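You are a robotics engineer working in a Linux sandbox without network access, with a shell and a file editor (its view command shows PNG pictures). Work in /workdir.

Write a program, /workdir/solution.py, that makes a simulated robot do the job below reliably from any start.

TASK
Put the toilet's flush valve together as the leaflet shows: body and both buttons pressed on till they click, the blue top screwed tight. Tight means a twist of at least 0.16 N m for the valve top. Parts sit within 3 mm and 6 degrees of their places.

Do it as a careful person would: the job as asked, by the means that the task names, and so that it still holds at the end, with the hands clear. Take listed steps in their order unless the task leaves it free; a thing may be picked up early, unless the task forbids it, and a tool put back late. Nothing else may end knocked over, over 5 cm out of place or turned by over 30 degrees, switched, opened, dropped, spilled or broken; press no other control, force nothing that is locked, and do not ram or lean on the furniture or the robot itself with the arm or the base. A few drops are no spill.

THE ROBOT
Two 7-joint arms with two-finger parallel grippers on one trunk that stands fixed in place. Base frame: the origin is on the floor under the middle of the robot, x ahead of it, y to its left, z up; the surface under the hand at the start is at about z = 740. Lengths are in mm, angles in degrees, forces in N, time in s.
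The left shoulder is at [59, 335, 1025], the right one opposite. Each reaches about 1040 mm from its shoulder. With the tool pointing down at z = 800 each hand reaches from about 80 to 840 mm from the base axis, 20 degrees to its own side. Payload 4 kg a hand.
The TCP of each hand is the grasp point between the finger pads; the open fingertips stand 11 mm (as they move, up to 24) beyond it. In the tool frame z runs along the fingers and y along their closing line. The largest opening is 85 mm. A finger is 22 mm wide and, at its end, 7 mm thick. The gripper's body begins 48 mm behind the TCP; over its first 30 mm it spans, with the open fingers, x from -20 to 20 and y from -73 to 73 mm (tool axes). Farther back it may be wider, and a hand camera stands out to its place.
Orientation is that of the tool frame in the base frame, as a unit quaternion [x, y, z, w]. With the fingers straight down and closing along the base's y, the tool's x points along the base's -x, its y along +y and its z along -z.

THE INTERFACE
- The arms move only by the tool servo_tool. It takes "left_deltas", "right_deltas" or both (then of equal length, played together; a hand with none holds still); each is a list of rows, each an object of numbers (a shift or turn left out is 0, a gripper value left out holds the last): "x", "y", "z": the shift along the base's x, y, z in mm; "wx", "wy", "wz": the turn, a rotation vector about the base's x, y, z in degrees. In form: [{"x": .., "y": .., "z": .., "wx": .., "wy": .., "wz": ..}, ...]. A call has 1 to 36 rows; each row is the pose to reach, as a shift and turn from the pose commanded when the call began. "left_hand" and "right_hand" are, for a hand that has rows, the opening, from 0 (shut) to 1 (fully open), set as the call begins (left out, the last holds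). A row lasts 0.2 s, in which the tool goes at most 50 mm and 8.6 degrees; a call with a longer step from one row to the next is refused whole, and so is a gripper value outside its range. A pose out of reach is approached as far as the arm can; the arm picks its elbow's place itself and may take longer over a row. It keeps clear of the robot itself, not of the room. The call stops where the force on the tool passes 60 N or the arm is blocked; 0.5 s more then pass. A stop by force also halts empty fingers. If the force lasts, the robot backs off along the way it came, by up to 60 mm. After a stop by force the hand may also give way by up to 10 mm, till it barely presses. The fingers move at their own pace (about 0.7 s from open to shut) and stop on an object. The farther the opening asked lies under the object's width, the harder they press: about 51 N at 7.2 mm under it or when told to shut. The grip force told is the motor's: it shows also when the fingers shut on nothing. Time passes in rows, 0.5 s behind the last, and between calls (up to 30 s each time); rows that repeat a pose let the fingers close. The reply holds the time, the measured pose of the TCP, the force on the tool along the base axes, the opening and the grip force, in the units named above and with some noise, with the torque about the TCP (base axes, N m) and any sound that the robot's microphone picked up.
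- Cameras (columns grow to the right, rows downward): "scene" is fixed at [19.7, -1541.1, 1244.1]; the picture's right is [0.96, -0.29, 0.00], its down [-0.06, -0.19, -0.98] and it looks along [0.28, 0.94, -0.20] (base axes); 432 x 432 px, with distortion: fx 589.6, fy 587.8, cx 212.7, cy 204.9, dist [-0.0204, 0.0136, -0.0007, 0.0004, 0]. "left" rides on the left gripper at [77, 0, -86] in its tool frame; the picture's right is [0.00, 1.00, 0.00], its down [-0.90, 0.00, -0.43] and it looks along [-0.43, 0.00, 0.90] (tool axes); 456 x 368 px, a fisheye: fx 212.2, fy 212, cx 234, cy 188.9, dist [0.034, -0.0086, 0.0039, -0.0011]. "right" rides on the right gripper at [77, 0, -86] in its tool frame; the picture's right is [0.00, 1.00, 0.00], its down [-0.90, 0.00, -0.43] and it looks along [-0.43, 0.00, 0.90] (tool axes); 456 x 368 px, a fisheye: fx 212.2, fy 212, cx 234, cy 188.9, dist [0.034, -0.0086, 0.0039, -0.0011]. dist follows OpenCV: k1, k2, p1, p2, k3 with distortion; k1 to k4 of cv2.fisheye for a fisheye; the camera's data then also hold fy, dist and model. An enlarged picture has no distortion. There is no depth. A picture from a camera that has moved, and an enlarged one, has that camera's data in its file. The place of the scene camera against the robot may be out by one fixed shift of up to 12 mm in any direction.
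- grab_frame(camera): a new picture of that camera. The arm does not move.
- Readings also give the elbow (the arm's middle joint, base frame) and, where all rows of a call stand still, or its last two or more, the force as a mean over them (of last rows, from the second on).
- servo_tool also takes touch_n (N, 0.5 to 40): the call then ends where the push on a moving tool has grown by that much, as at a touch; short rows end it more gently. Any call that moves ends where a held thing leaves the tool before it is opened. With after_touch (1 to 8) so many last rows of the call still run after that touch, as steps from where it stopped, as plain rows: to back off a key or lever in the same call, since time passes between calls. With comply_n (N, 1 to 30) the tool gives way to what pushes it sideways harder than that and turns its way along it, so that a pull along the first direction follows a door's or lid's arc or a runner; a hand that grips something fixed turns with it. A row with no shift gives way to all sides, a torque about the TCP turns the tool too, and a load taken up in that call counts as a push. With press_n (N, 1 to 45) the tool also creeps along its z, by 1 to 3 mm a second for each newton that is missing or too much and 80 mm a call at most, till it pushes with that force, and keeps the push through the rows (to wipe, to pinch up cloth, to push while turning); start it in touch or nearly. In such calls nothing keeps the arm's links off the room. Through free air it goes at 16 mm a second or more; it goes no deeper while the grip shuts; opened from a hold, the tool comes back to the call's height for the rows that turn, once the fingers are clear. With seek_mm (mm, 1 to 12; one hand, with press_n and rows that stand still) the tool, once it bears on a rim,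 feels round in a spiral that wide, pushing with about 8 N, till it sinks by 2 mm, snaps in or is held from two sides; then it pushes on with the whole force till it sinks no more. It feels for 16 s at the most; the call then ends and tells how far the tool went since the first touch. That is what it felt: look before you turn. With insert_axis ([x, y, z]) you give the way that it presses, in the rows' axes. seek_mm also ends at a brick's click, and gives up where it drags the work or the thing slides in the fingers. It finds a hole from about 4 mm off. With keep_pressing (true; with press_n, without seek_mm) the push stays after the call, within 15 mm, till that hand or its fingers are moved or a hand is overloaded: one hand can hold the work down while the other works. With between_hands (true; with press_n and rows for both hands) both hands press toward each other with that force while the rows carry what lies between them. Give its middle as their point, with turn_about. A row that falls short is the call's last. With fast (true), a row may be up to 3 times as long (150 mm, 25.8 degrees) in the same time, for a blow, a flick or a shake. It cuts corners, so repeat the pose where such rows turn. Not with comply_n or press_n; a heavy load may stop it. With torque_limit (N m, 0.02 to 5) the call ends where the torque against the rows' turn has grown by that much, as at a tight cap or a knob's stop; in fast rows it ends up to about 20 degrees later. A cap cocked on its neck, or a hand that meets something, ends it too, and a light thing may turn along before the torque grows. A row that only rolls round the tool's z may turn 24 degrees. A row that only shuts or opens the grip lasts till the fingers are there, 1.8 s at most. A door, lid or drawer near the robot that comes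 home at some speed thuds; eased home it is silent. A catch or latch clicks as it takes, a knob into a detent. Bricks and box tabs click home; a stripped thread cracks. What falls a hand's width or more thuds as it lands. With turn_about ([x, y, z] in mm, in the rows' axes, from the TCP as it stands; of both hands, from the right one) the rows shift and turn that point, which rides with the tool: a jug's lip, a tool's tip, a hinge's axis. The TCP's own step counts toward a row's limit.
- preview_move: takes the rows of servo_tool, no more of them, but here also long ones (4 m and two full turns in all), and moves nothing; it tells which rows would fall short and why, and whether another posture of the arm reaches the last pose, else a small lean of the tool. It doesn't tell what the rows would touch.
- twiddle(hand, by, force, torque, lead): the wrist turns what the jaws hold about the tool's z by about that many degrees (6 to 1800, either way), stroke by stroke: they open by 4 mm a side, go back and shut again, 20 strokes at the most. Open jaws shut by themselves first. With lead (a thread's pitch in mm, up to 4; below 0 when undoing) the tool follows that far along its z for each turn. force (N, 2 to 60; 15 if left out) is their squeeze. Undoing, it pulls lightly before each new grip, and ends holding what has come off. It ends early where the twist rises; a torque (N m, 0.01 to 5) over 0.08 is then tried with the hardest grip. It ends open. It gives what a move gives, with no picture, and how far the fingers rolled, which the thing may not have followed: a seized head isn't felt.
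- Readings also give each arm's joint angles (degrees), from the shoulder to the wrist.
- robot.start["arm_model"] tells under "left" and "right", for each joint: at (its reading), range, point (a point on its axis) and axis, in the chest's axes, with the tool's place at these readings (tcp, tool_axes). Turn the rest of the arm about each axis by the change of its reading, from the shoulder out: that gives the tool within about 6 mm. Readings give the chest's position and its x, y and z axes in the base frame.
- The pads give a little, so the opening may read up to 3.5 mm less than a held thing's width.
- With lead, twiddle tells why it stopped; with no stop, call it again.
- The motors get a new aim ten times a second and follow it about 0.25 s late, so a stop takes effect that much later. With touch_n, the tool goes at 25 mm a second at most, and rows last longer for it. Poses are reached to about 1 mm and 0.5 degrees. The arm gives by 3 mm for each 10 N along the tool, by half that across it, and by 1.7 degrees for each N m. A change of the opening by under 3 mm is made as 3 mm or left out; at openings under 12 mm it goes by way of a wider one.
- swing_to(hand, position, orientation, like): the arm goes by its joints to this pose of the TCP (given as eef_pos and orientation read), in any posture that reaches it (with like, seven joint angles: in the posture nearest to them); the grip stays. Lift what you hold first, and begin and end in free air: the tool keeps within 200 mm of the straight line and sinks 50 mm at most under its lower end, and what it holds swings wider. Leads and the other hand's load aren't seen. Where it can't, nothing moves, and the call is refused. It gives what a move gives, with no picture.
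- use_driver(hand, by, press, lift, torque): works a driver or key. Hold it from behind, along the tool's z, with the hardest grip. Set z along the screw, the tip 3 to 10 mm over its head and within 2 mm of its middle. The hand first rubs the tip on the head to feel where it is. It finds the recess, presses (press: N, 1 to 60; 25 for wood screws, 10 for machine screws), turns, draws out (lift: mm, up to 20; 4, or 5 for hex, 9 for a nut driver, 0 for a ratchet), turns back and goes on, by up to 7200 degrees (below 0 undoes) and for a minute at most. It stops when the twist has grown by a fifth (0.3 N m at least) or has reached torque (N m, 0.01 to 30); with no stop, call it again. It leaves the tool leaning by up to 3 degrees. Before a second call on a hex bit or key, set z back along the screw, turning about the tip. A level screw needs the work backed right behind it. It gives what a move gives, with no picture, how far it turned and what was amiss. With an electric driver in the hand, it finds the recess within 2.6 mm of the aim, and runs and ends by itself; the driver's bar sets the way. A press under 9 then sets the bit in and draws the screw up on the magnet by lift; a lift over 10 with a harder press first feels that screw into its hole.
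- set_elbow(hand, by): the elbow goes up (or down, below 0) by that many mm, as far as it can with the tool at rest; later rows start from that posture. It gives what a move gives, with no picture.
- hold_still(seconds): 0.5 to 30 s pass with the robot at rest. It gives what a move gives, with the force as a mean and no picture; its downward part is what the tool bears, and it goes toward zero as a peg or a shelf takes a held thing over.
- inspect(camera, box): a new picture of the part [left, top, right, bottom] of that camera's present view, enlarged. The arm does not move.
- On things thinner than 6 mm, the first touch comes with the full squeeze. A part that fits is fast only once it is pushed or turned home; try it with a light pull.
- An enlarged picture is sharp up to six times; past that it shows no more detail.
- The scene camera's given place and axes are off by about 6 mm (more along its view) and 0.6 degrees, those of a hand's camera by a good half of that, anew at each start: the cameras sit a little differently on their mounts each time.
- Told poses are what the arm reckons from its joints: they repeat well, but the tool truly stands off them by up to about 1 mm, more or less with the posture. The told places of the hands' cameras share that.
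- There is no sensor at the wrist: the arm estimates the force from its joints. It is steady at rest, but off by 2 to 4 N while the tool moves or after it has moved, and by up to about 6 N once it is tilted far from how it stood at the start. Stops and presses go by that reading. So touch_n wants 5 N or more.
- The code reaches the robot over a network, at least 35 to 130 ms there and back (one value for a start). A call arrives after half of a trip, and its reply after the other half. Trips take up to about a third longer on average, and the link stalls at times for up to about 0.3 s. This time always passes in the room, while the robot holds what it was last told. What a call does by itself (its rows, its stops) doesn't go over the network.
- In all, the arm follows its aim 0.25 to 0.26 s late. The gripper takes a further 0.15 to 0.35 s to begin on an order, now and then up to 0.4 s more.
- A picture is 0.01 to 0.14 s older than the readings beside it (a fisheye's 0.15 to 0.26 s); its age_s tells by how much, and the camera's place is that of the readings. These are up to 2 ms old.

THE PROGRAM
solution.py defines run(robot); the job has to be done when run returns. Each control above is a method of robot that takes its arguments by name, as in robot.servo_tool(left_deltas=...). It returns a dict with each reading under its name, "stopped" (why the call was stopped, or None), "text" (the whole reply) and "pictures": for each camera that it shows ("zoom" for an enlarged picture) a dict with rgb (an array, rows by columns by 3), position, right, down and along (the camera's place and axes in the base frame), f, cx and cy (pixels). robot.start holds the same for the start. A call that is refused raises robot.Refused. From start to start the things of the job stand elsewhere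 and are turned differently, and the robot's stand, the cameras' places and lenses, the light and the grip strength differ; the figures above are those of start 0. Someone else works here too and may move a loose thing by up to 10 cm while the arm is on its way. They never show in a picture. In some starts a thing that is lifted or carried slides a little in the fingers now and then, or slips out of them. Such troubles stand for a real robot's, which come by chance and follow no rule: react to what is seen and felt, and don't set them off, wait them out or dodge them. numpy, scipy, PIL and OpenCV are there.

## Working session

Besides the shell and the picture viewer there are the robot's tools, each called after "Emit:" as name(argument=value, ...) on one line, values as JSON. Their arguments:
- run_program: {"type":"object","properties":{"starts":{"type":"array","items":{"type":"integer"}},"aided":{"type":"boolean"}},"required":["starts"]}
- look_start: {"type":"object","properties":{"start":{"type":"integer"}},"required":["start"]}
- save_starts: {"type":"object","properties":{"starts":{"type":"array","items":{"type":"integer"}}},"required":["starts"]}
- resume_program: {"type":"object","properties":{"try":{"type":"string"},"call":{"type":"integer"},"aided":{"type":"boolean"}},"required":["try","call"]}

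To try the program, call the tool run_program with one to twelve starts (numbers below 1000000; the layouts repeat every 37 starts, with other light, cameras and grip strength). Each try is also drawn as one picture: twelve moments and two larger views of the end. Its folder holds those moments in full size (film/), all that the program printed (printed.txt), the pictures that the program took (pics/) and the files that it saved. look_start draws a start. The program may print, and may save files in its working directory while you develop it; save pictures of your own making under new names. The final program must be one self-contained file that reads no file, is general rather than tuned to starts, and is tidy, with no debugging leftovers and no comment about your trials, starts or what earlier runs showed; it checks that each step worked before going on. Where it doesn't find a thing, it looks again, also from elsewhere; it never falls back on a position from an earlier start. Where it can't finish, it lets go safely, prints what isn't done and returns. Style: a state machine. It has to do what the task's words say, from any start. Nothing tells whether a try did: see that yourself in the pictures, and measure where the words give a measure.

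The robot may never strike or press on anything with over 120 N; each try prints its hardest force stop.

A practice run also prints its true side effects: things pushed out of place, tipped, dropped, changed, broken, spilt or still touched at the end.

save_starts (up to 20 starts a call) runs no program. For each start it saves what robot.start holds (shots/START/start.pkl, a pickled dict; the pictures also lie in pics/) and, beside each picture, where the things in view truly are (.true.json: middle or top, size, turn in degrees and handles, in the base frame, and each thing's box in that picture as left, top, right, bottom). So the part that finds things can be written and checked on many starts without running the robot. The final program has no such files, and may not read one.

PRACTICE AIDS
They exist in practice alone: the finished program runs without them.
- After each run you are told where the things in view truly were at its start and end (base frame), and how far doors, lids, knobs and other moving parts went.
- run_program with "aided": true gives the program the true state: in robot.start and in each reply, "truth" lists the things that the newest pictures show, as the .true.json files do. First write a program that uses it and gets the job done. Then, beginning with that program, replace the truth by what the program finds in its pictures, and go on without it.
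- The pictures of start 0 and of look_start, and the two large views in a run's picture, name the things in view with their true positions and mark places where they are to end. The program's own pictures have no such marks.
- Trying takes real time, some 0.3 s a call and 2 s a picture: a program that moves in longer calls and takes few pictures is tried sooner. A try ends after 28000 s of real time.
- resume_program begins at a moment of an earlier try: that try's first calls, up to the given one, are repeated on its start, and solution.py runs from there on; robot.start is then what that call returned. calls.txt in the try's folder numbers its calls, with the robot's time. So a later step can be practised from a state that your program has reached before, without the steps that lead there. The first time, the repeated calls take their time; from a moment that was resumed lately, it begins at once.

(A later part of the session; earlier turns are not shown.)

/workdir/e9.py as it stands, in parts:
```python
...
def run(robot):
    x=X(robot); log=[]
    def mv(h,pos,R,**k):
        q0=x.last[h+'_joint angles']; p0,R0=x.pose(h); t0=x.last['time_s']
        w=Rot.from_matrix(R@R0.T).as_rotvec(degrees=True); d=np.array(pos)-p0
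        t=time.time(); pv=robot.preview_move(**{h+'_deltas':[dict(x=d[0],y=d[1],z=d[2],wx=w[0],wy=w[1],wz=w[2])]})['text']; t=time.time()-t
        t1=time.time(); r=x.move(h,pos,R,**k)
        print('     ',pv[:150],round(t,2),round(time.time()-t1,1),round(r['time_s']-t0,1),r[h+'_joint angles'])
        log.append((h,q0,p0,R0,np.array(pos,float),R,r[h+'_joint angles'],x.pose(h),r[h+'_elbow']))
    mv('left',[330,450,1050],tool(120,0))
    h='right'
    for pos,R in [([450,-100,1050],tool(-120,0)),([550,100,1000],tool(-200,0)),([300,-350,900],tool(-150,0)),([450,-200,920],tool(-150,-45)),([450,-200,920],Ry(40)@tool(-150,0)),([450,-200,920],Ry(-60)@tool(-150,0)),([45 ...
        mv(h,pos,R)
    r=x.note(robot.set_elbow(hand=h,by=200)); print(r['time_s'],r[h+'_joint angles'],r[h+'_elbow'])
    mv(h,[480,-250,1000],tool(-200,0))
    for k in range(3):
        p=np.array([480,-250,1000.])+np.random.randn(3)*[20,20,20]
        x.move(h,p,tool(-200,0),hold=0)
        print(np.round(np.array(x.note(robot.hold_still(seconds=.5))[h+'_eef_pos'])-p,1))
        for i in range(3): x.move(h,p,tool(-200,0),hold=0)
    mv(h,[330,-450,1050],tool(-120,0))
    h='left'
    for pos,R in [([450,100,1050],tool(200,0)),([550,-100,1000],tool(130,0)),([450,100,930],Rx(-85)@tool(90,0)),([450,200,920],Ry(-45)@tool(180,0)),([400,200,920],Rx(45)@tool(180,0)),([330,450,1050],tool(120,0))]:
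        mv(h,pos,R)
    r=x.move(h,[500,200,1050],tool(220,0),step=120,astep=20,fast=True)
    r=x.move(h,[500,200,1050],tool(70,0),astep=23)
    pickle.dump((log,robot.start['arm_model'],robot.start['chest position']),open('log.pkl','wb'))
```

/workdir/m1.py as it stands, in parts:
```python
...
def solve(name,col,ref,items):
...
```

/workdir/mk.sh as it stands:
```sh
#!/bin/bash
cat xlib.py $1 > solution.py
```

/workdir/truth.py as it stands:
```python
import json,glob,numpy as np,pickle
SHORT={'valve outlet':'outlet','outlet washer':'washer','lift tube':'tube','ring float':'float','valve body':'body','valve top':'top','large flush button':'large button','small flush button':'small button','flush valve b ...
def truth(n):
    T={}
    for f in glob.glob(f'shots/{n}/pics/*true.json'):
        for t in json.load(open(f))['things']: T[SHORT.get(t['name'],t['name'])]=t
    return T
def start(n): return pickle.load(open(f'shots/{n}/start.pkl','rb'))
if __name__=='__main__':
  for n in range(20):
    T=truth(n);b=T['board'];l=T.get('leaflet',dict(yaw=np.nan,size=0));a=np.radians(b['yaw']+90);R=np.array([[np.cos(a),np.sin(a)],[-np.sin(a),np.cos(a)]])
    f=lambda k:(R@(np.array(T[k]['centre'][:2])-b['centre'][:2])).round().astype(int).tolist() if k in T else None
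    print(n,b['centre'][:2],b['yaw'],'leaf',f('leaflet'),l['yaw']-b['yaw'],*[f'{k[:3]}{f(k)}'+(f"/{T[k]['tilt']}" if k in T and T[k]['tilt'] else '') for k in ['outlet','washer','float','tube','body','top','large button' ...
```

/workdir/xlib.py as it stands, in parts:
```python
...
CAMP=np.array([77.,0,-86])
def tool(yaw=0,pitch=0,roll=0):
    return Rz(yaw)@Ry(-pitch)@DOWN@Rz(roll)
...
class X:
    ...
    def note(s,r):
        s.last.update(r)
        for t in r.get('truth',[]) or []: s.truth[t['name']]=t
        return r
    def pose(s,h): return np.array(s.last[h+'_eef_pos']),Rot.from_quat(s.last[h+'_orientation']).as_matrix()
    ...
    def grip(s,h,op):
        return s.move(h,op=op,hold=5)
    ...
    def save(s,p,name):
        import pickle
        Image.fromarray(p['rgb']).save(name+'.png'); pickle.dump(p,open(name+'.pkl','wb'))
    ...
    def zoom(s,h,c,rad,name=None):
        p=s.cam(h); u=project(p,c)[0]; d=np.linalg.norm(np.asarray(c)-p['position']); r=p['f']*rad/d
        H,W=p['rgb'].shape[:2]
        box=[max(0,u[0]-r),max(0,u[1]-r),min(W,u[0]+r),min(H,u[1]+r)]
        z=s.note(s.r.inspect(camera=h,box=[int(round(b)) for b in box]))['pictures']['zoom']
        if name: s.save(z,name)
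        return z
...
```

View /workdir/m.png

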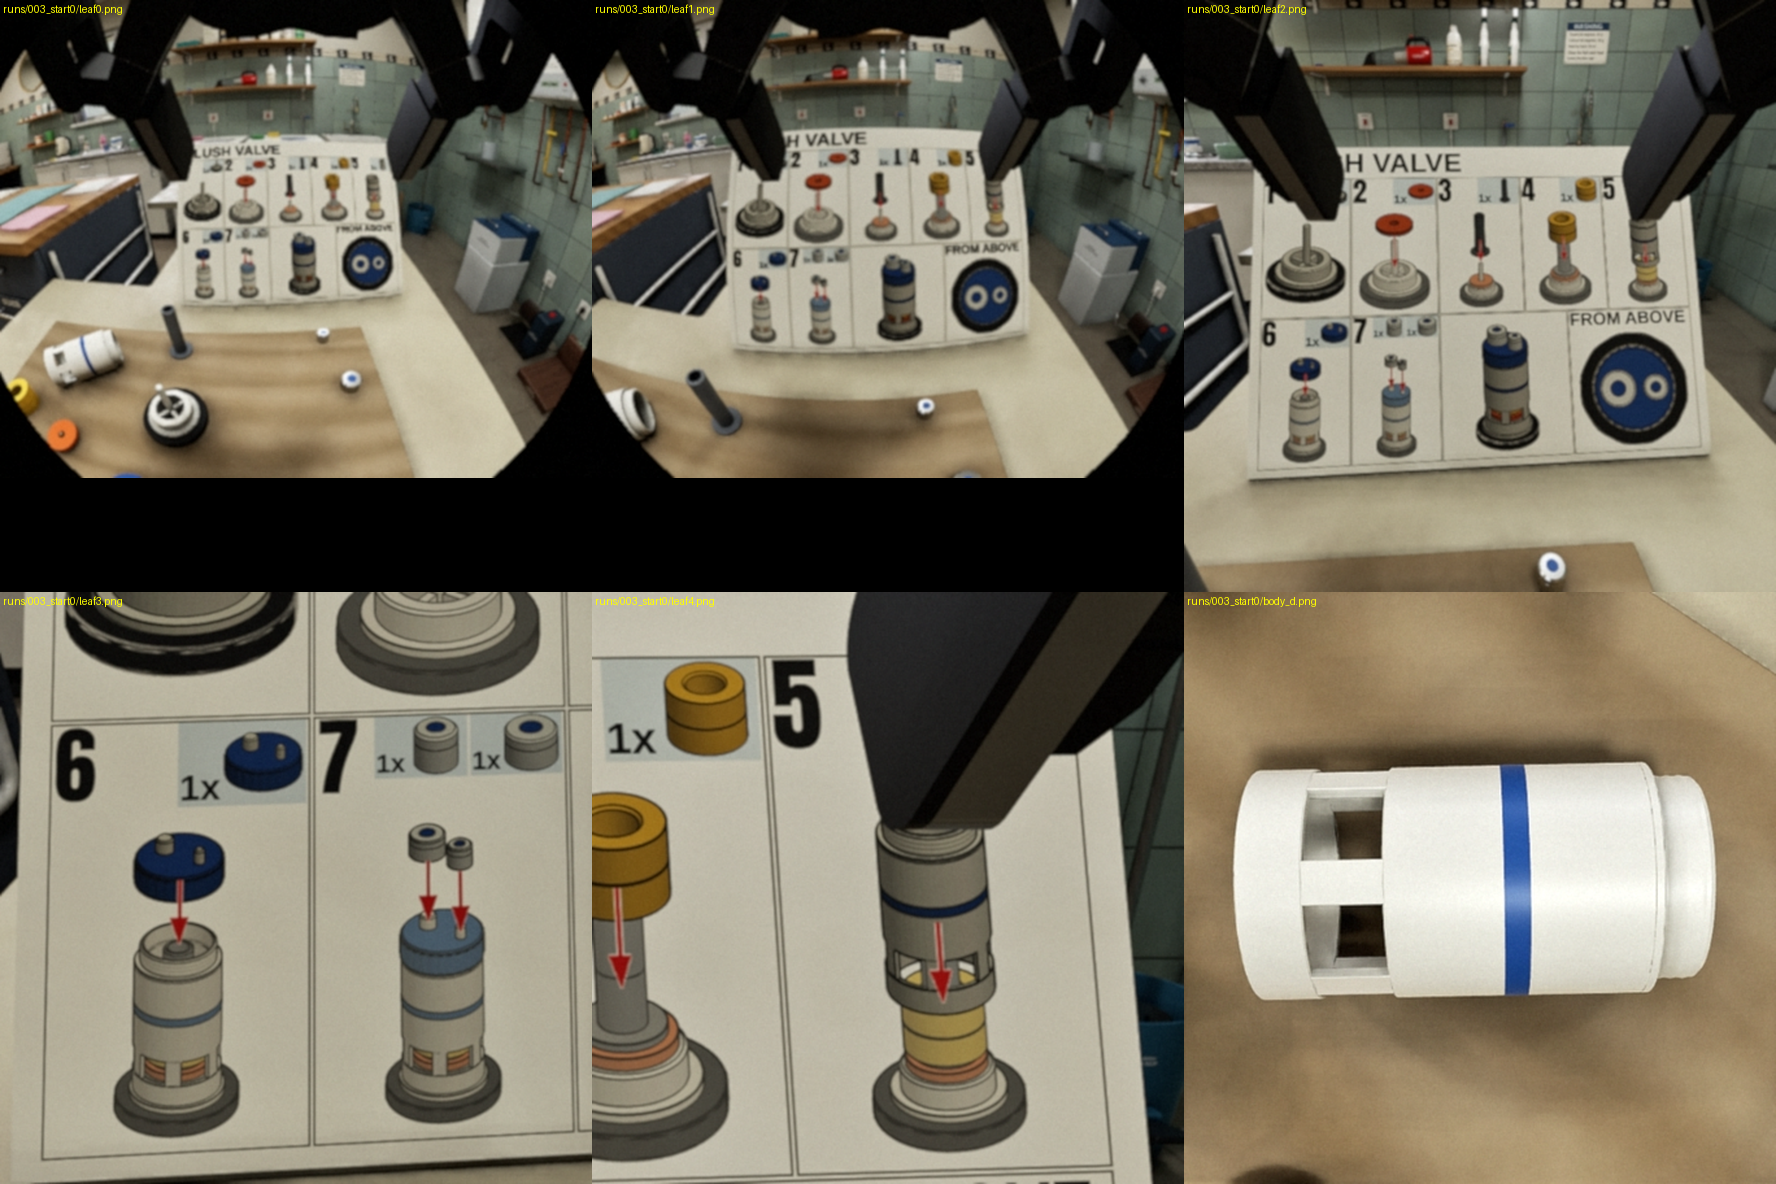

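```bash
mkdir -p /workdir/src && cd /workdir && cat > src/a_base.py <<'E'
"""Assembles the toilet's flush valve with two arms and their hand cameras.

The parts are solids of revolution. They are found by fitting their profiles to the edges and colours in the
pictures, and moved along paths that are checked against a model of the arms and of everything on the table.
Lengths are in mm, angles in degrees, forces in N. A pose of the tool is a point and a rotation matrix.
"""
from dataclasses import dataclass, replace
from functools import cached_property
from itertools import product

import cv2
import numpy as np
from scipy import ndimage
from scipy.spatial import cKDTree
from scipy.spatial.transform import Rotation

UP = np.array([0.0, 0.0, 1.0])
TABLE_Z = 740.0
BOARD_Z = 748.0
BOARD_HALF = np.array([145.0, 280.0])


# ---------------------------------------------------------------------------------------------------- geometry

def length(v):
    return np.linalg.norm(v, axis=-1)


def unit(v):
    v = np.asarray(v, float)
    return v / np.maximum(length(v)[..., None], 1e-9)


def turn(axis, degrees):
    return Rotation.from_rotvec(unit(axis) * degrees, degrees=True).as_matrix()


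def turn_between(start, end):
    """The rotation vector that takes one orientation to another."""
    return Rotation.from_matrix(end @ np.swapaxes(start, -1, -2)).as_rotvec(degrees=True)


def angle(a, b):
    return np.degrees(np.arccos(np.clip(unit(a) @ unit(b), -1, 1)))


def heading(degrees):
    return np.array([np.cos(np.radians(degrees)), np.sin(np.radians(degrees)), 0.0])


def across(axis):
    """A unit vector square to the axis; level unless the axis is upright."""
    side = np.cross(UP, axis)
    return unit(side if length(side) > 1e-3 else np.cross([1.0, 0.0, 0.0], axis))


def ramp(x, low, high):
    return np.clip((x - low) / (high - low), 0, 1)


def segment(a, b, step):
    """Points spread evenly between two points, and the direction at each."""
    a, b = np.asarray(a, float), np.asarray(b, float)
    count = max(1, round(length(b - a) / step))
    return a + (np.arange(count)[:, None] + 0.5) / count * (b - a), np.tile(unit(b - a), (count, 1))


def circle(radius, height, step):
    """Points spread evenly round a circle about the z axis, and the direction at each."""
    count = max(12, round(2 * np.pi * radius / step))
    c, s = np.cos(np.arange(count) * 2 * np.pi / count), np.sin(np.arange(count) * 2 * np.pi / count)
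    return np.column_stack([radius * c, radius * s, 0 * c + height]), np.column_stack([-s, c, 0 * c])


def join(curves):
    return tuple(np.concatenate(column) for column in zip(*curves))
E
cat > src/b_shapes.py <<'E'


# ------------------------------------------------------------------------------------------------------- parts

COLOURS = ("orange", "yellow", "blue", "white", "dark")
ORANGE, YELLOW, BLUE, WHITE, DARK = range(5)
CELL = 0.1


class Shape:
    """A solid of revolution. Its profile lists radius, height and the colour from there to the next corner."""

    def __init__(self, name, profile):
        self.name = name
        self.corners = np.array([corner[:2] for corner in profile], float)
        self.colours = [corner[2] if len(corner) > 2 else None for corner in profile]
        self.radius, self.height = self.corners.max(axis=0)
        self.size = np.hypot(self.radius, self.height / 2)

    def faces(self):
        for a, b, colour in zip(self.corners, np.roll(self.corners, -1, axis=0), self.colours):
            if a[0] > 0 or b[0] > 0:
                yield a, b, colour

    @cached_property
    def field(self):
        """Signed distance to the profile on a grid of radius and height that starts 2 mm under the foot."""
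        grid = np.mgrid[0:self.radius + 2:CELL, -2:self.height + 2:CELL].transpose(1, 2, 0)
        distance, inside = np.full(grid.shape[:2], np.inf), np.zeros(grid.shape[:2], bool)
        for a, b, _ in self.faces():
            along = np.clip((grid - a) @ (b - a) / length(b - a) ** 2, 0, 1)
            distance = np.minimum(distance, length(grid - a - along[..., None] * (b - a)))
            if a[1] != b[1]:
                level = (grid[..., 1] + 1e-6 - a[1]) / (b[1] - a[1])
                inside ^= (level > 0) & (level < 1) & (grid[..., 0] < a[0] + level * (b[0] - a[0]))
        return np.where(inside, -distance, distance)

    def outline(self, eye):
        """Rims and silhouette lines for an eye in the shape's x-z plane."""
        step = self.size / 14
        curves = [circle(r, h, step) for r, h in self.corners if r > 0]
        for a, b, _ in self.faces():
            if a[0] == b[0] < eye[0] and b[1] - a[1] > 2:
                x = a[0] ** 2 / eye[0]
                y = np.sqrt(a[0] ** 2 - x ** 2)
                curves += [segment([x, side, a[1]], [x, side, b[1]], step / 2) for side in (y, -y)]
        return join(curves)

    @cached_property
    def paint(self):
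        """Points on the coloured faces, and their colours."""
        step = self.size / 5
        rings = [(circle(r, h, step)[0], colour) for a, b, colour in self.faces() if colour is not None
                 for r, h in segment(a, b, step)[0]]
        return join([(points, np.full(len(points), colour)) for points, colour in rings])

    @cached_property
    def skin(self):
        """Points on the outer rims and walls, for checks of clearance."""
        hull = cv2.convexHull(np.float32(np.vstack([self.corners, [[0, 0]]]))).reshape(-1, 2)
        rims = [a for a in hull if a[0] > 0]
        rims += [p for a, b, _ in self.faces() if b[1] - a[1] > 15 for p in segment(a, b, 15)[0]]
        return np.concatenate([circle(r, h, 12)[0] for r, h in rims])


@dataclass(frozen=True, eq=False)
class Solid:
    """A shape at a place: the middle of its foot and the direction from there to its top."""
    shape: Shape
    foot: np.ndarray
    axis: np.ndarray
    score: float = 0.0

    def at(self, height):
        return self.foot + height * self.axis

    @property
    def middle(self):
        return self.at(self.shape.height / 2)

    @property
    def tilt(self):
        return angle(self.axis, UP)

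    def frame(self, toward):
        side = np.cross(self.axis, toward)
        y = unit(side) if length(side) > 1e-6 else across(self.axis)
        return np.column_stack([np.cross(y, self.axis), y, self.axis])

    def skin(self):
        return self.foot + self.shape.skin @ self.frame(UP).T

    def moved(self, shift, rotation=np.eye(3)):
        return replace(self, foot=rotation @ self.foot + shift, axis=rotation @ self.axis)

    def distance(self, points):
        """Signed distance from points to the solid."""
        offset = points - self.foot
        h = offset @ self.axis
        r = np.sqrt(np.maximum((offset ** 2).sum(-1) - h ** 2, 0))
        near_r, near_h = np.minimum(r, self.shape.radius + 1), np.clip(h, -1, self.shape.height + 1)
        near = self.shape.field[(near_r / CELL + 0.5).astype(int), ((near_h + 2) / CELL + 0.5).astype(int)]
        beyond = np.hypot(r - near_r, h - near_h)
        return np.where(beyond > 0, np.hypot(beyond, near), near)


def button(name, radius, bore, dot):
    return Shape(name, [(0, 11), (bore, 11), (bore, 1.2), (bore + 1.2, 0), (radius, 0), (radius, 11.5),
                        (radius, 15.8), (radius - 1.2, 17), (dot, 17, BLUE), (0, 17)])


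def stem(name, radius):
    return Shape(name, [(0, 0), (radius, 0, WHITE), (radius, 9), (radius - 1, 10, WHITE), (0, 10)])


OUTLET = Shape("outlet", [(17, 0), (40, 0, DARK), (40, 12, DARK), (30.5, 12), (30.5, 15.5, WHITE), (24.7, 15.5, WHITE),
                          (24.7, 28.8), (23.5, 30, WHITE), (17, 30), (17, 26), (4, 26, WHITE), (4, 70.8), (2.8, 72), (0, 72), (0,22), (17,22)])
WASHER = Shape("washer", [(5.4, 0, ORANGE), (22, 0, ORANGE), (22, 6, ORANGE), (5.4, 6), (4.6, 5.2), (4.6, 0.8)])
TUBE = Shape("tube", [(6.5, 0, DARK), (18, 0), (18, 4, DARK), (10, 4, DARK), (10, 82.8), (8.8, 84), (6.5, 84)])
FLOAT = Shape("float", [(12.2, 0, YELLOW), (22, 0, YELLOW), (22, 17, YELLOW), (22, 34, YELLOW), (12.2, 34),
                        (10.7, 32.5), (10.7, 1.5)])
BODY = Shape("body", [(26.5, 0), (29, 0, WHITE), (29, 16), (29, 36, WHITE), (29, 60, BLUE), (29, 65, WHITE), (29, 96),
                      (25, 96, WHITE), (25, 108), (22.5, 108), (22.5, 93), (25.5, 93), (25.5, 1)])
TOP = Shape("top", [(0, 16, BLUE), (25.5, 16), (25.5, 1.5), (27, 0), (29, 0, BLUE), (29, 17.8), (27.8, 19, BLUE), (0, 19)])
LARGE_BUTTON = button("large button", 13, 6.2, 5.7)
SMALL_BUTTON = button("small button", 9, 3.9, 4.0)
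LARGE_STEM = stem("large stem", 6)
SMALL_STEM = stem("small stem", 3.65)
E
cat > src/c_vision.py <<'E'


# ------------------------------------------------------------------------------------------------------ vision

BINS = 8


class Picture:
    """A hand camera's picture, with its edges and colour maps."""

    def __init__(self, shot, shift=0.0, gain=1.0):
        self.rgb = shot["rgb"].astype(np.float32)
        self.gain = gain
        self.eye = np.asarray(shot["position"], float) + shift
        self.axes = np.array([shot["right"], shot["down"], shot["along"]], float)
        self.focal = np.array([shot["f"], shot.get("fy", shot["f"])])
        self.centre = np.array([shot["cx"], shot["cy"]])
        self.fisheye = shot["dist"] if shot.get("model") == "fisheye" else None
        self.extent = np.array(self.rgb.shape[1::-1])
        self.open = np.ones(self.rgb.shape[:2], bool)

    def project(self, points):
        local = (points - self.eye) @ self.axes.T
        if self.fisheye is None:
            return local[..., :2] / np.maximum(local[..., 2:], 1e-3) * self.focal + self.centre
        off = np.maximum(length(local[..., :2]), 1e-9)
        theta = np.minimum(np.arctan2(off, local[..., 2]), 1.4)
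        bent = theta * np.polyval([*self.fisheye[::-1], 1], theta ** 2)
        return local[..., :2] * (bent / off)[..., None] * self.focal + self.centre

    def ray(self, pixel):
        xy = (pixel - self.centre) / self.focal
        if self.fisheye is not None:
            bent = theta = max(length(xy), 1e-9)
            for _ in range(5):
                theta = bent / np.polyval([*self.fisheye[::-1], 1], theta ** 2)
            xy = xy / bent * np.tan(theta)
        return unit(np.append(xy, 1) @ self.axes)

    def on_level(self, pixel, z):
        ray = self.ray(pixel)
        return self.eye + ray * (z - self.eye[2]) / min(ray[2], -1e-3)

    def scale(self, point):
        """Pixels for a millimetre at a point."""
        depth = length(point - self.eye) if self.fisheye is not None else (point - self.eye) @ self.axes[2]
        return self.focal[0] / max(depth, 1)

    def shows(self, points):
        pixels = np.rint(self.project(points)).astype(int)
        inside = ((pixels >= 2) & (pixels < self.extent - 2)).all(-1)
        pixels = np.clip(pixels, 0, self.extent - 1)
        return inside & self.open[pixels[..., 1], pixels[..., 0]]

    def trace(self, points, directions):
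        """Where curve points fall in the picture, and the normals of the curve there."""
        pixels = self.project(points)
        along = unit(self.project(points + 0.05 * directions) - pixels)
        return pixels, along[:, ::-1] * [1, -1]

    @cached_property
    def edges(self):
        """Edge points to a fraction of a pixel, and their normals."""
        image = cv2.GaussianBlur(np.log(self.rgb + 30), (0, 0), 0.8 if self.fisheye is not None else 1.2)
        gx, gy = cv2.Sobel(image, -1, 1, 0) / 8, cv2.Sobel(image, -1, 0, 1) / 8
        xx, xy, yy = (gx * gx).mean(-1), (gx * gy).mean(-1), (gy * gy).mean(-1)
        strength = np.sqrt((xx + yy + np.hypot(xx - yy, 2 * xy)) / 2)
        slope = np.arctan2(2 * xy, xx - yy) / 2
        nx, ny = np.cos(slope), np.sin(slope)
        y, x = np.indices(strength.shape, np.float32)
        ahead, behind = (cv2.remap(strength, x + s * nx, y + s * ny, cv2.INTER_LINEAR) for s in (1, -1))
        ridge = (strength > ahead) & (strength >= behind) & (strength > max(0.007, 2.5 * np.median(strength)))
        _, labels, stats, _ = cv2.connectedComponentsWithStats(np.uint8(ridge & self.open))
        keep = (labels > 0) & (stats[labels, cv2.CC_STAT_AREA] >= 8)
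        normals = np.column_stack([nx[keep], ny[keep]])
        offset = (behind - ahead)[keep] / (2 * (ahead + behind - 2 * strength)[keep])
        return np.column_stack([x[keep], y[keep]]) + offset[:, None] * normals, normals

    @cached_property
    def edge_tree(self):
        return cKDTree(self.edges[0])

    @cached_property
    def edge_gaps(self):
        """For each band of directions, the distance from every pixel to the nearest edge that runs that way."""
        points, normals = self.edges
        x, y = np.clip(np.rint(points).astype(int), 0, self.extent - 1).T
        gaps = []
        for band in range(BINS):
            alike = abs(normals @ heading(180 * band / BINS)[:2]) > np.cos(0.9 * np.pi / BINS)
            blank = np.ones(self.open.shape, np.uint8)
            blank[y[alike], x[alike]] = 0
            gaps.append(cv2.distanceTransform(blank, cv2.DIST_L2, 3))
        return np.array(gaps)

    @cached_property
    def colours(self):
        """For each of the parts' colours, how much every pixel looks like it."""
        r, g, b = np.log(cv2.GaussianBlur(self.rgb, (0, 0), 0.7) * self.gain + 6).transpose(2, 0, 1)
        red, yellow = r - g, g - b
        grey = ramp(red + yellow, 0.42, 0.25) * ramp(red + yellow, -0.55, -0.35)
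        return np.array([ramp(red, 0.35, 0.55) * ramp(yellow, 0.1, 0.3),
                         ramp(yellow, 0.55, 0.8) * ramp(red, 0.55, 0.4),
                         ramp(red + yellow, -0.2, -0.5),
                         grey * ramp(g, np.log(45), np.log(85)),
                         grey * ramp(g, np.log(150), np.log(95))]) * self.open

    def sample(self, maps, layers, pixels):
        pixels = np.clip(np.rint(pixels).astype(int), 0, self.extent - 1)
        return maps[layers, pixels[..., 1], pixels[..., 0]]

    def agreement(self, sketch, slack, shifts=np.zeros((1, 2))):
        """How well the picture bears out a sketch's edges (within slack pixels) and colours, for each shift."""
        pixels, normals = self.trace(sketch.points, sketch.directions)
        bands = np.rint(np.arctan2(normals[:, 1], normals[:, 0]) / np.pi * BINS).astype(int) % BINS
        edges = ramp(self.sample(self.edge_gaps, bands, pixels + shifts[:, None]), 1.5 * slack, 0.5 * slack)
        paint = self.sample(self.colours, sketch.colours, self.project(sketch.spots) + shifts[:, None])
        paint = [paint[:, sketch.colours == colour].mean(-1) for colour in set(sketch.colours)]
        return edges.sum(-1) / max(len(pixels), 30) * (0.3 + 0.7 * np.mean(paint or [0.6], axis=0))

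    def pair(self, pixels, normals, gate):
        """Matches curve points with the edge points that are nearest to them and to no other curve."""
        points, edge_normals = self.edges
        if min(len(points), len(pixels)) < 8:
            return np.zeros(0, int), np.zeros((0, 2))
        _, nearest = self.edge_tree.query(pixels, min(len(points), int(6 * gate) + 6))
        offsets = points[nearest] - pixels[:, None]
        cost = np.where(abs((edge_normals[nearest] * normals[:, None]).sum(-1)) > 0.93, length(offsets), np.inf)
        rows = np.flatnonzero(cost.min(1) < gate + 1)
        chosen = nearest[rows, cost[rows].argmin(1)]
        gap = abs(((points[chosen] - pixels[rows]) * normals[rows]).sum(-1))
        _, rivals = cKDTree(pixels).query(points[chosen], 4)
        rival_gap = abs(((points[chosen, None] - pixels[rivals]) * normals[rivals]).sum(-1))
        alike = abs((normals[rivals] * normals[rows, None]).sum(-1)) > 0.93
        keep = ~(alike & (rival_gap < gap[:, None] - 0.7) & (rival_gap < 0.6 * gap[:, None])).any(1)
        return rows[keep], points[chosen[keep]]

    def register(self, sketch, move, prior, gates):
        """Finds the parameters for which move(points, parameters) lies on the picture's edges.

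        prior(parameters) gives further residuals, in standard deviations; gates are shrinking pixel distances.
        """
        values = np.zeros(6)
        for gate in gates:
            points = move(sketch.points, values)
            pixels, normals = self.trace(points, move(sketch.points + sketch.directions, values) - points)
            rows, targets = self.pair(pixels, normals, gate)
            gaps = ((pixels[rows] - targets) * normals[rows]).sum(-1)
            weights = np.clip(1 - (gaps / gate) ** 2, 0, 1) * 10 / gate / np.sqrt(max(len(rows), 50))

            def residuals(v):
                gaps = ((self.project(move(sketch.points[rows], v)) - targets) * normals[rows]).sum(-1)
                return np.concatenate([gaps * weights * 3, prior(v)])

            now = residuals(values)
            jacobian = np.column_stack([(residuals(values + step) - now) / 1e-3 for step in 1e-3 * np.eye(6)])
            values = values - np.linalg.solve(jacobian.T @ jacobian + 1e-3 * np.eye(6), jacobian.T @ now)
        return values


@dataclass
class Sketch:
    """What a thing should look like: points on its edges with their directions, and spots with their colours."""
    points: np.ndarray
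    directions: np.ndarray
    spots: np.ndarray
    colours: np.ndarray


def unhidden(picture, points, solids):
    """Which of the points the picture shows, past the solids."""
    seen = picture.shows(points)
    rays = unit(picture.eye - points)
    for solid in solids:
        reach = np.full(len(points), 0.3)
        for _ in range(25):
            gap = solid.distance(points + rays * reach[:, None])
            seen &= (gap > -0.08) | (reach > length(picture.eye - points))
            reach += np.maximum(gap, 0.3 + 0.08 * reach)
    return seen


def sketch_of(picture, solid, others=()):
    frame = solid.frame(picture.eye - solid.foot)
    points, directions = solid.shape.outline((picture.eye - solid.foot) @ frame)
    spots, colours = solid.shape.paint
    both = solid.foot + np.vstack([points, spots]) @ frame.T
    on_edge, on_spot = np.split(unhidden(picture, both, [solid, *others]), [len(points)])
    return Sketch(both[:len(points)][on_edge], directions[on_edge] @ frame.T, both[len(points):][on_spot],
                  colours[on_spot])


def refine(picture, solid, prior, others=()):
    """Draws a solid onto the picture's edges and scores it. prior(solid) gives residuals in standard deviations."""
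    scale = picture.scale(solid.middle)
    wide = max(3.0, 0.07 * solid.shape.size * scale)
    for gates in (np.geomspace(1.5 * wide, 2.5, 6), np.geomspace(2.5, 1.3, 4)):
        pivot, start = solid.middle, solid

        def motion(values):
            rotation = Rotation.from_rotvec(values[3:], degrees=True).as_matrix()
            return pivot + values[:3] - rotation @ pivot, rotation

        def move(points, values):
            shift, rotation = motion(values)
            return points @ rotation.T + shift

        def belief(values):
            return np.append(prior(start.moved(*motion(values))), values[3:] @ start.axis * 10)

        solid = start.moved(*motion(picture.register(sketch_of(picture, start, others), move, belief, gates)))
    score = picture.agreement(sketch_of(picture, solid, others), 1.5)[0]
    return replace(solid, score=score / (1 + (np.square(prior(solid)).sum() / 40) ** 2))


def fit(picture, guesses, reach, prior, others=(), tries=4):
    """The best match among guessed solids, each slid by up to reach across the picture and then refined."""
    ranked = []
    for guess in guesses:
        scale = picture.scale(guess.middle)
        slack = max(1.5, 0.05 * guess.shape.size * scale)
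        steps = np.arange(-int(reach * scale / slack), int(reach * scale / slack) + 1) * slack
        shifts = np.array(list(product(steps, steps)))
        scores = picture.agreement(sketch_of(picture, guess, others), slack, shifts)
        for _ in range(max(1, tries // len(guesses))):
            best = scores.argmax()
            ray = picture.ray(picture.project(guess.middle) + shifts[best])
            along = UP if ray[2] < -0.5 else picture.axes[2]
            middle = picture.eye + ray * ((guess.middle - picture.eye) @ along) / (ray @ along)
            ranked.append(replace(guess.moved(middle - guess.middle), score=scores[best]))
            scores[length(shifts - shifts[best]) < 1.5 * slack] = 0
    ranked.sort(key=lambda solid: -solid.score)
    return max((refine(picture, solid, prior, others) for solid in ranked[:tries]), key=lambda solid: solid.score)
E
cat > vis.py <<'E'
import pickle,glob,sys,time,json
for f in sorted(glob.glob('/workdir/src/[a-z]_*.py')): exec(compile(open(f).read(),f,'exec'))
from PIL import Image
def load(n,shift=0.0):
    import os
    if os.path.exists(n+'.pkl'): s=pickle.load(open(n+'.pkl','rb'))
    else:
        s=json.load(open(n+'.json')); s['rgb']=np.array(Image.open(n+'.png').convert('RGB'))
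    return Picture(s,shift)
def overlay(p,solids,others=(),k=2,text='',edges=True,sk=()):
    im=cv2.resize(np.uint8(255*(p.rgb/255)**.8),None,fx=k,fy=k,interpolation=cv2.INTER_CUBIC)
    if edges:
        for q in ((p.edges[0]+.5)*k-.5).round().astype(int):
            if 0<=q[0]<im.shape[1] and 0<=q[1]<im.shape[0]: im[q[1],q[0]]=(0,255,0)
    for s in [sketch_of(p,s,[o for o in list(others)+list(solids) if o is not s and o.shape is not s.shape]) for s in solids]+list(sk):
        for q in ((p.project(s.points)+.5)*k-.5): cv2.circle(im,(int(q[0]*16),int(q[1]*16)),20,(255,0,0),-1,cv2.LINE_AA,4)
    im=np.ascontiguousarray(im[::-1,::-1]); cv2.putText(im,text,(4,16),0,.55,(255,255,0),1,cv2.LINE_AA)
    return im
def sheet(ims,cols,out='m.png'):
    h=max(i.shape[0] for i in ims);w=max(i.shape[1] for i in ims);M=np.zeros((h*-(-len(ims)//cols),w*cols,3),np.uint8)
    for k,i in enumerate(ims): M[k//cols*h:k//cols*h+i.shape[0],k%cols*w:k%cols*w+i.shape[1]]=i
    Image.fromarray(M).save(out)
E
cat > t1.py <<'E'
from vis import *
from truth import truth
T=truth(0)
def sol(sh):
    t=T[sh.name]; a=heading(t['yaw']) if t['tilt'] else UP
    return Solid(sh,np.array([*t['centre'][:2],t['foot_top_z'][0]]) if not t['tilt'] else t['centre']-a*54,a)
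V={OUTLET:'out',WASHER:'wash',TUBE:'tube',FLOAT:'float',BODY:'body',TOP:'top',LARGE_BUTTON:'lb',SMALL_BUTTON:'sb'}
ims=[]
for sh,k in V.items():
    for v in 'ab':
        p=load(f'runs/003_start0/{k}_{v}'); g=sol(sh); t=time.time()
        s=fit(p,[g],8,lambda s:np.r_[(s.foot-g.foot)/5,(s.axis-g.axis)/.02])
        print(k,v,(s.foot-g.foot).round(2),round(angle(s.axis,g.axis),2),round(s.score,2),round(time.time()-t,2),len(p.edges[0]))
        ims.append(overlay(p,[s],k=1.5,text=f'{k}{v} {s.score:.2f}'))
sheet(ims[:6],3,'m.png');sheet(ims[6:12],3,'m2.png');sheet(ims[12:],2,'m3.png')
if __name__=='__main__': pass
E
python3 t1.py
```

```text
out a [ 2.46 -1.93  3.9 ] 0.47 0.37 0.44 6518
out b [ 0.14 -1.61  3.07] 0.74 0.32 0.27 7680
wash a [3.81 0.65 0.08] 0.49 0.96 0.16 3609
wash b [ 3.64 -0.05  2.08] 0.69 0.77 0.18 5605
tube a [ 3.15 -0.83 -7.37] 0.32 0.59 0.22 4061
tube b [ 0.82 -1.09  3.92] 2.3 0.57 0.18 7184
float a [ 2.71 -0.66 -0.07] 0.4 0.97 0.22 5824
float b [3.08 0.02 1.51] 0.58 0.85 0.24 7535
body a [ 2.43 -0.14 -1.25] 1.23 0.62 0.35 5690
body b [ 3.43 -0.1   0.39] 1.02 0.56 0.25 8690
top a [ 1.1   0.25 11.16] 2.39 0.48 0.2 5297
top b [-3.24 -1.42  4.96] 1.08 0.51 0.2 8228
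lb a [ 2.39 -1.6   8.86] 0.81 0.9 0.22 4031
lb b [-3.89 -1.41  6.48] 0.85 0.85 0.22 4560
sb a [ 2.09 -2.08  9.45] 0.54 0.91 0.22 4059
sb b [-3.89 -1.5   5.82] 1.31 0.82 0.21 4762
```

View /workdir/m.png

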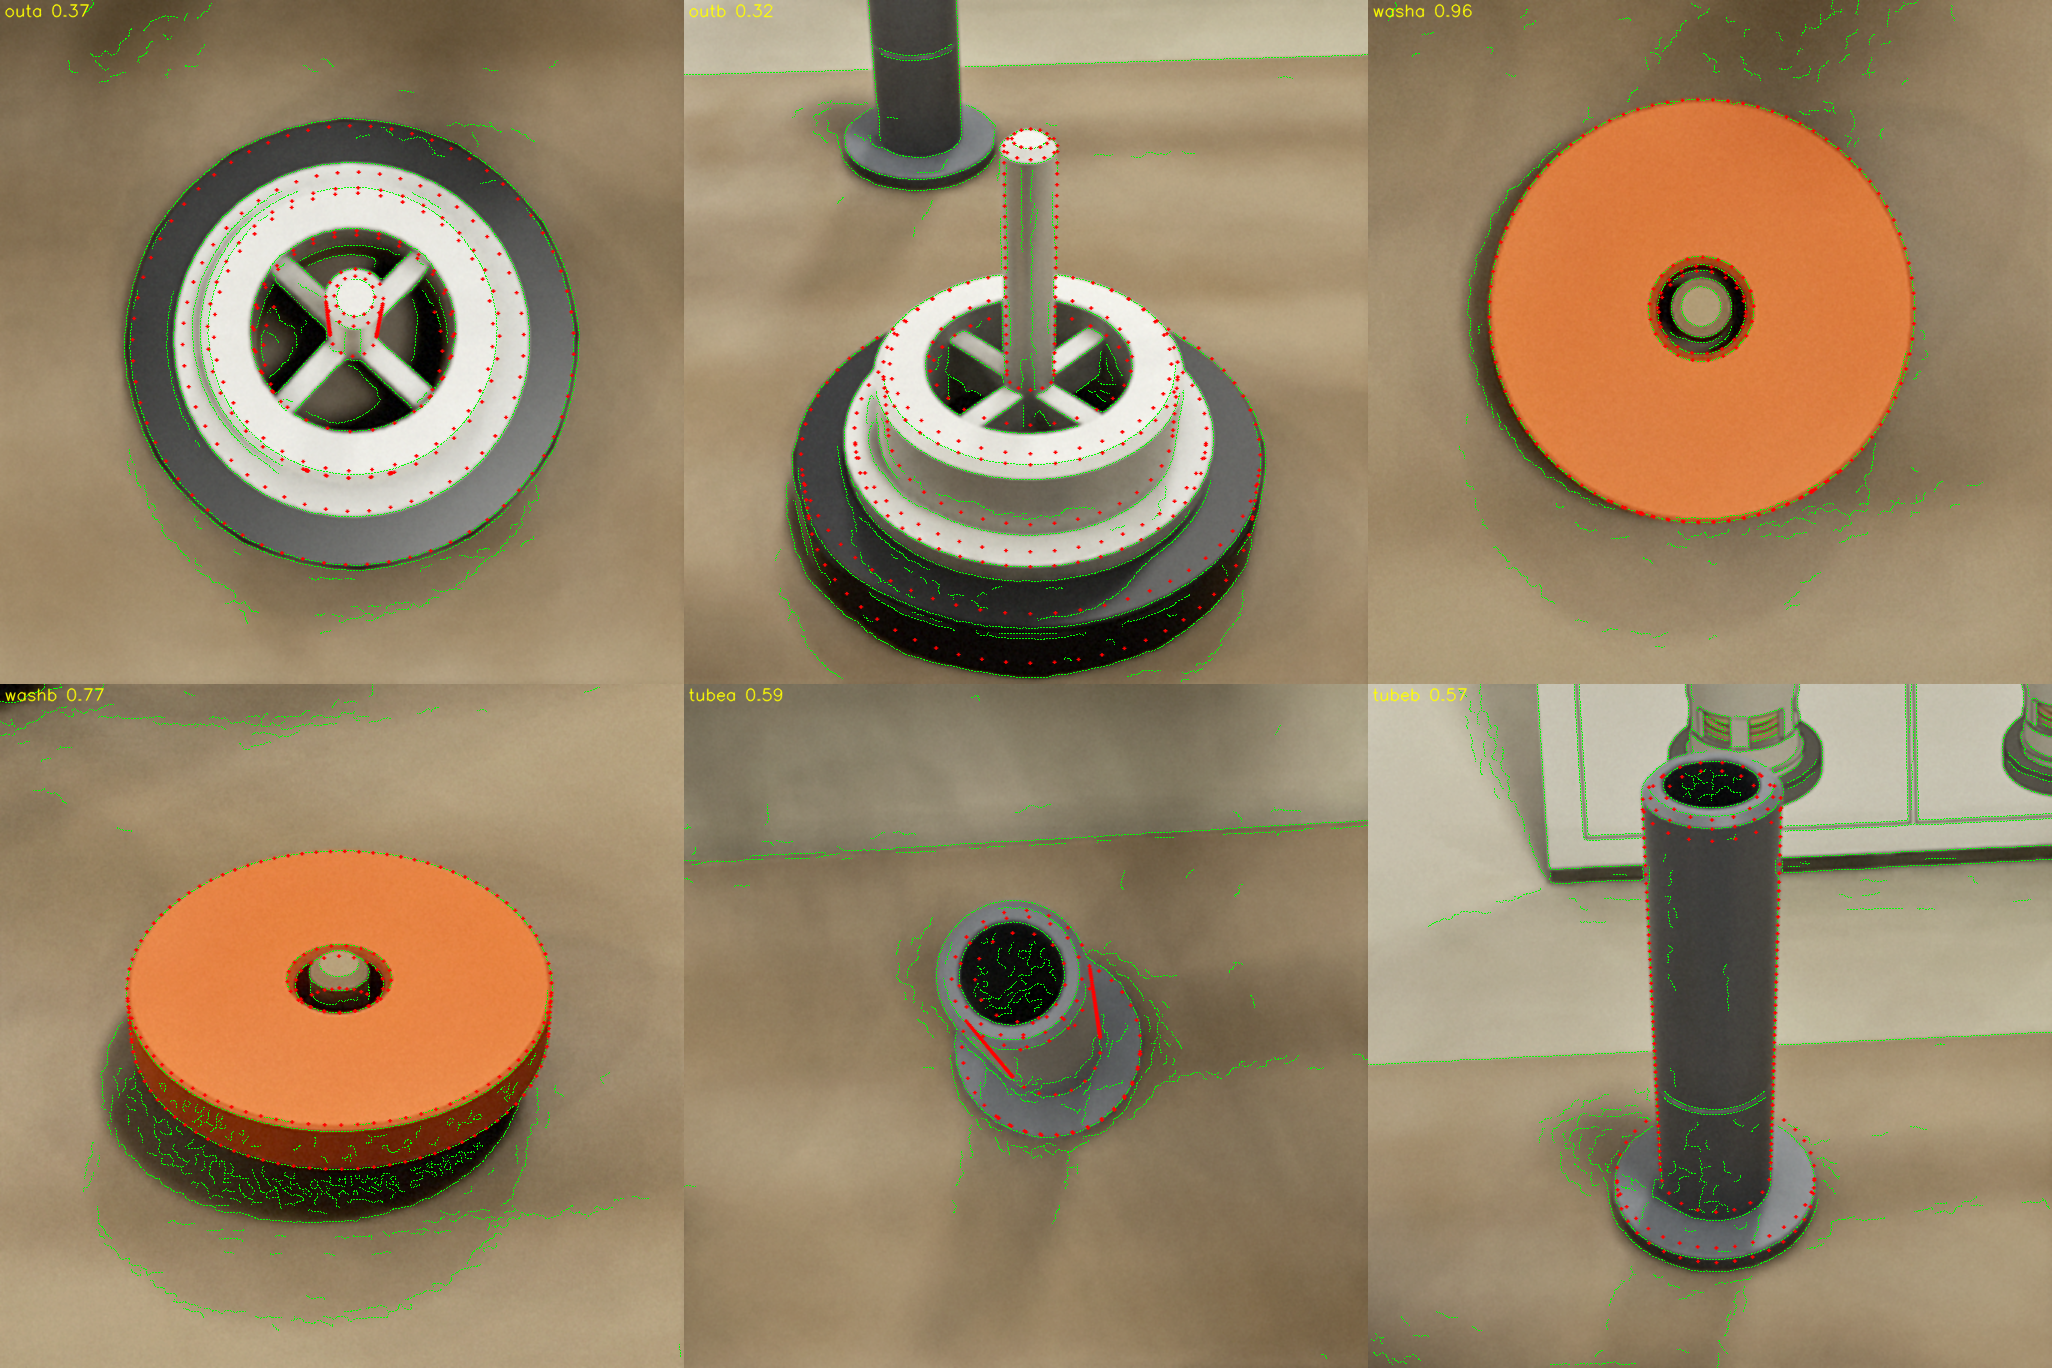

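View /workdir/m2.png

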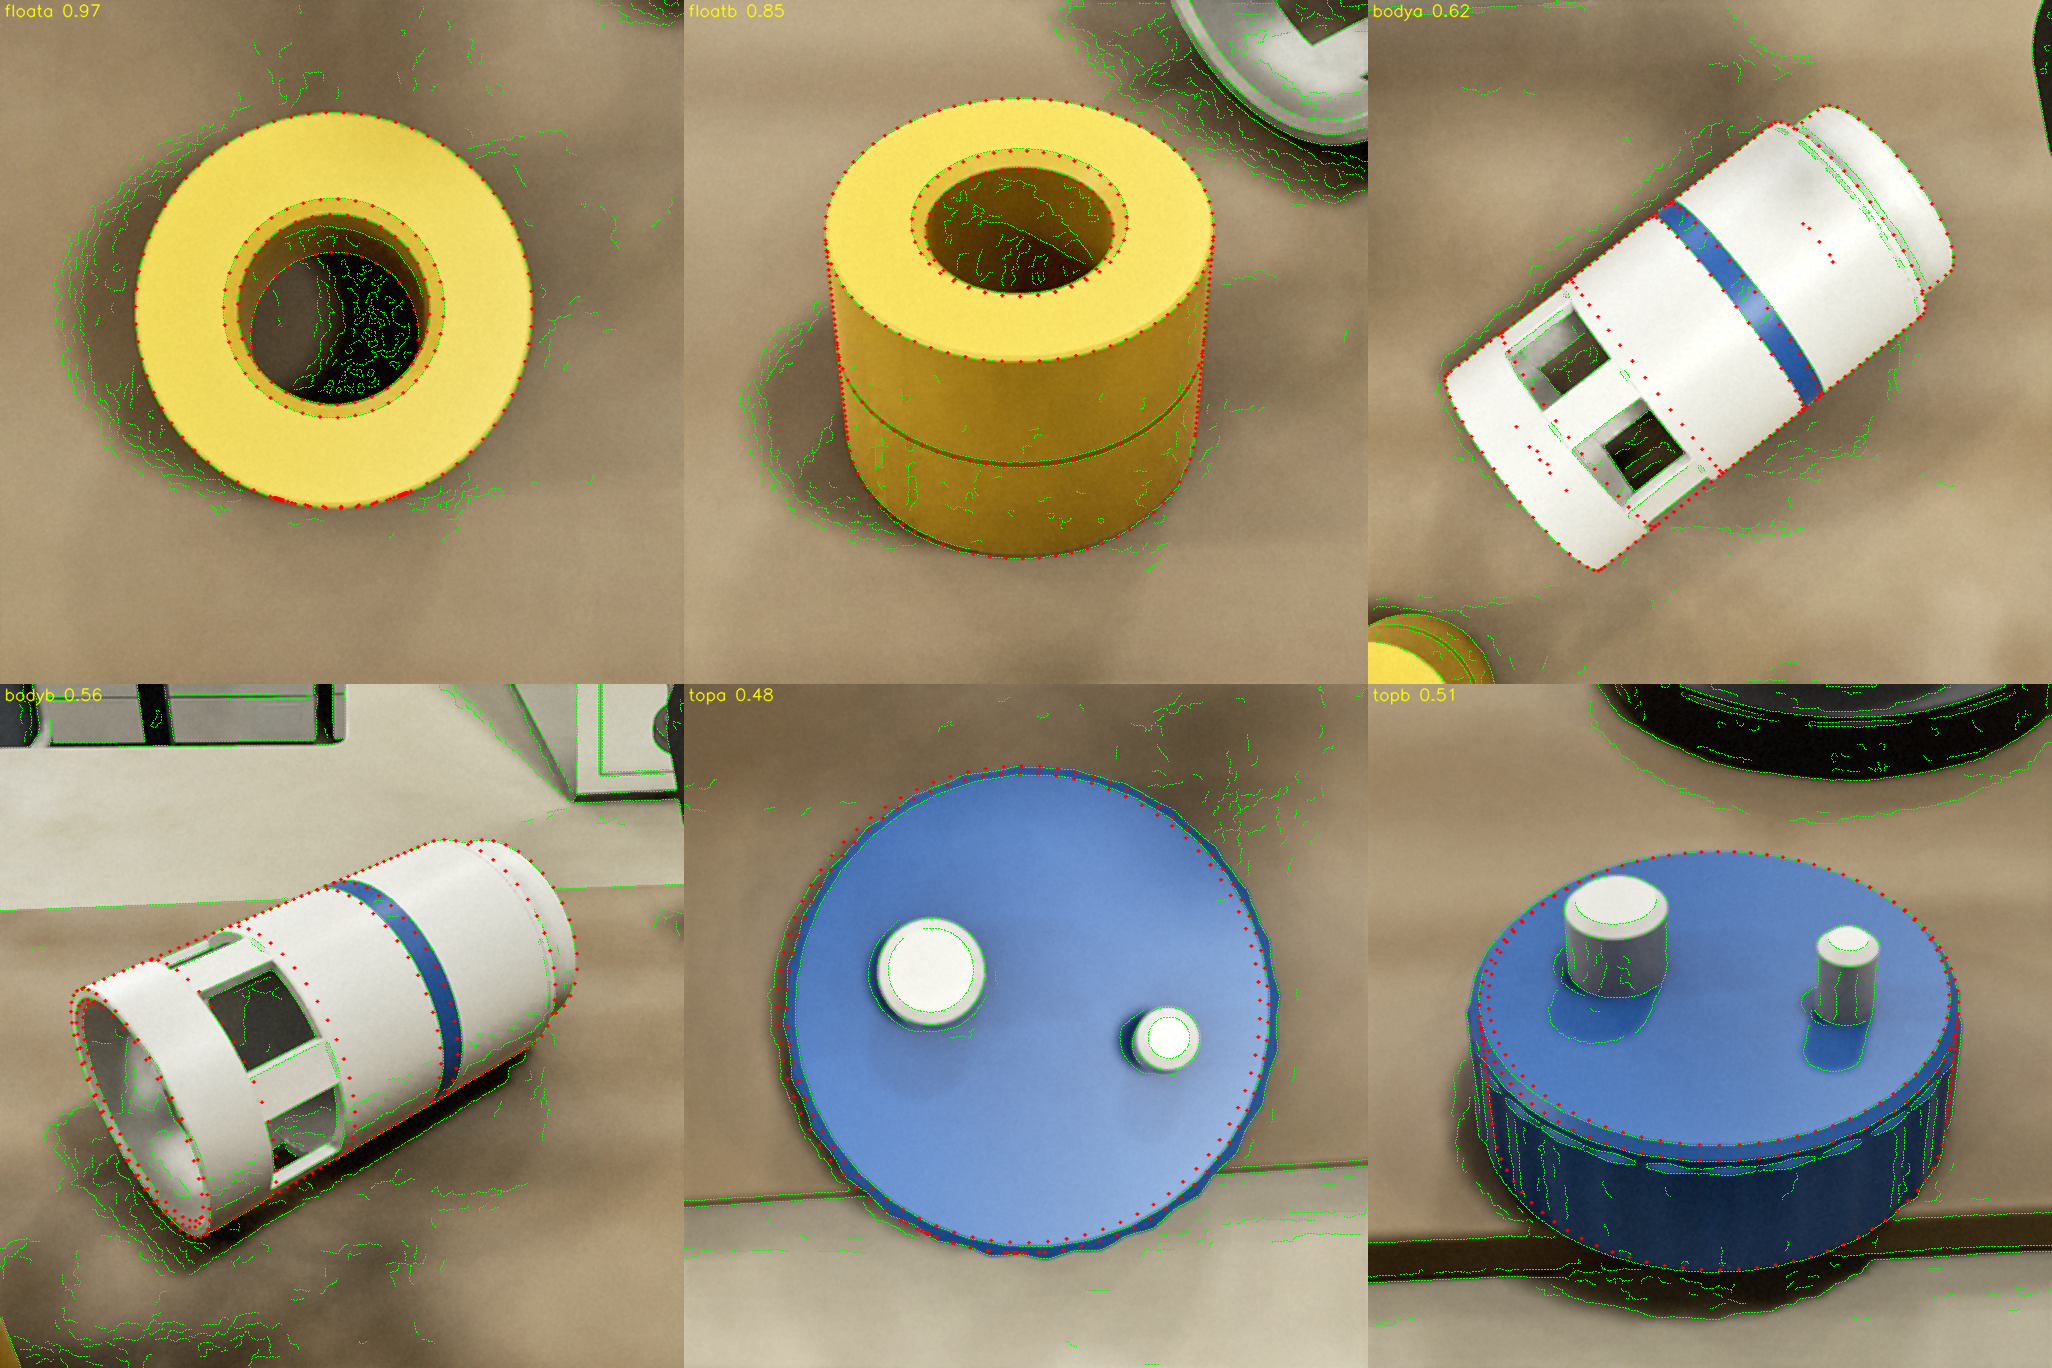

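```bash
cd /workdir
cat > e10.py <<'E'
def run(robot):
    import pickle
    x=X(robot)
    for c in ('left','right','scene'): x.frame(c)
    T={k:np.array(v['centre'],float) for k,v in x.truth.items()}
    meta={}
    def z(h,c,rad,name):
        x.zoom(h,c,rad,name); meta[name]=(h,x.pose(h),x.last[h+'_opening'],np.array(c))
    def hover(h,c,R,d):
        al=R@unit([-.30,0,.95]); return x.move(h,np.asarray(c)-al*d-R@CAMP,R)
    park={'left':([330,450,1050],tool(90,0)),'right':([330,-450,1050],tool(-90,0))}
    for h in park: x.move(h,*park[h])
    O=T['valve outlet']
    for h,s in (('left',1),('right',-1)):
        x.move(h,[430,150*s,960],tool(90*s,0)); x.frame(h,h+'_wide')
        t,R=x.pose(h); z(h,t+R@[0,0,0],62,h+'_pad85')
        x.grip(h,50); t,R=x.pose(h); z(h,t+R@[0,0,5],42,h+'_pad50')
        x.grip(h,20); t,R=x.pose(h); z(h,t+R@[0,0,8],27,h+'_pad20')
        x.grip(h,85)
        for k,(yaw,d) in enumerate([(90,330),(90,190),(150,190),(210,190),(210,330),(270,190)]):
            hover(h,O,tool(yaw*s,0),d); z(h,O,58,f'{h}_out{k}')
        hover(h,O,tool(180*s,0),330); hover(h,O,tool(90*s,0),330)
        for n,k,rad in ([('outlet washer','wash',28),('ring float','float',34),('valve body','body',72),('lift tube','tube',50)] if s>0 else [('valve top','top',40),('large flush button','lb',20),('small flush button','sb',20)]):
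            c=T[n]; R=tool(90*s,0); near=200 if k in('body','tube') else 165
            hover(h,c,R,near+140); z(h,c,rad,f'{h}_{k}0')
            hover(h,c,R,near); z(h,c,rad,f'{h}_{k}1')
            hover(h,c,R,near+140)
        t=x.last['time_s']; r=robot.swing_to(hand=h,position=park[h][0],orientation=Rot.from_matrix(park[h][1]).as_quat().tolist())
        print('swing',r['time_s']-t,x.last[h+'_joint angles'],r['text']); x.note(r)
    pickle.dump((meta,x.truth),open('meta.pkl','wb'))
E
./mk.sh e10.py
```

```text
(no output)
```

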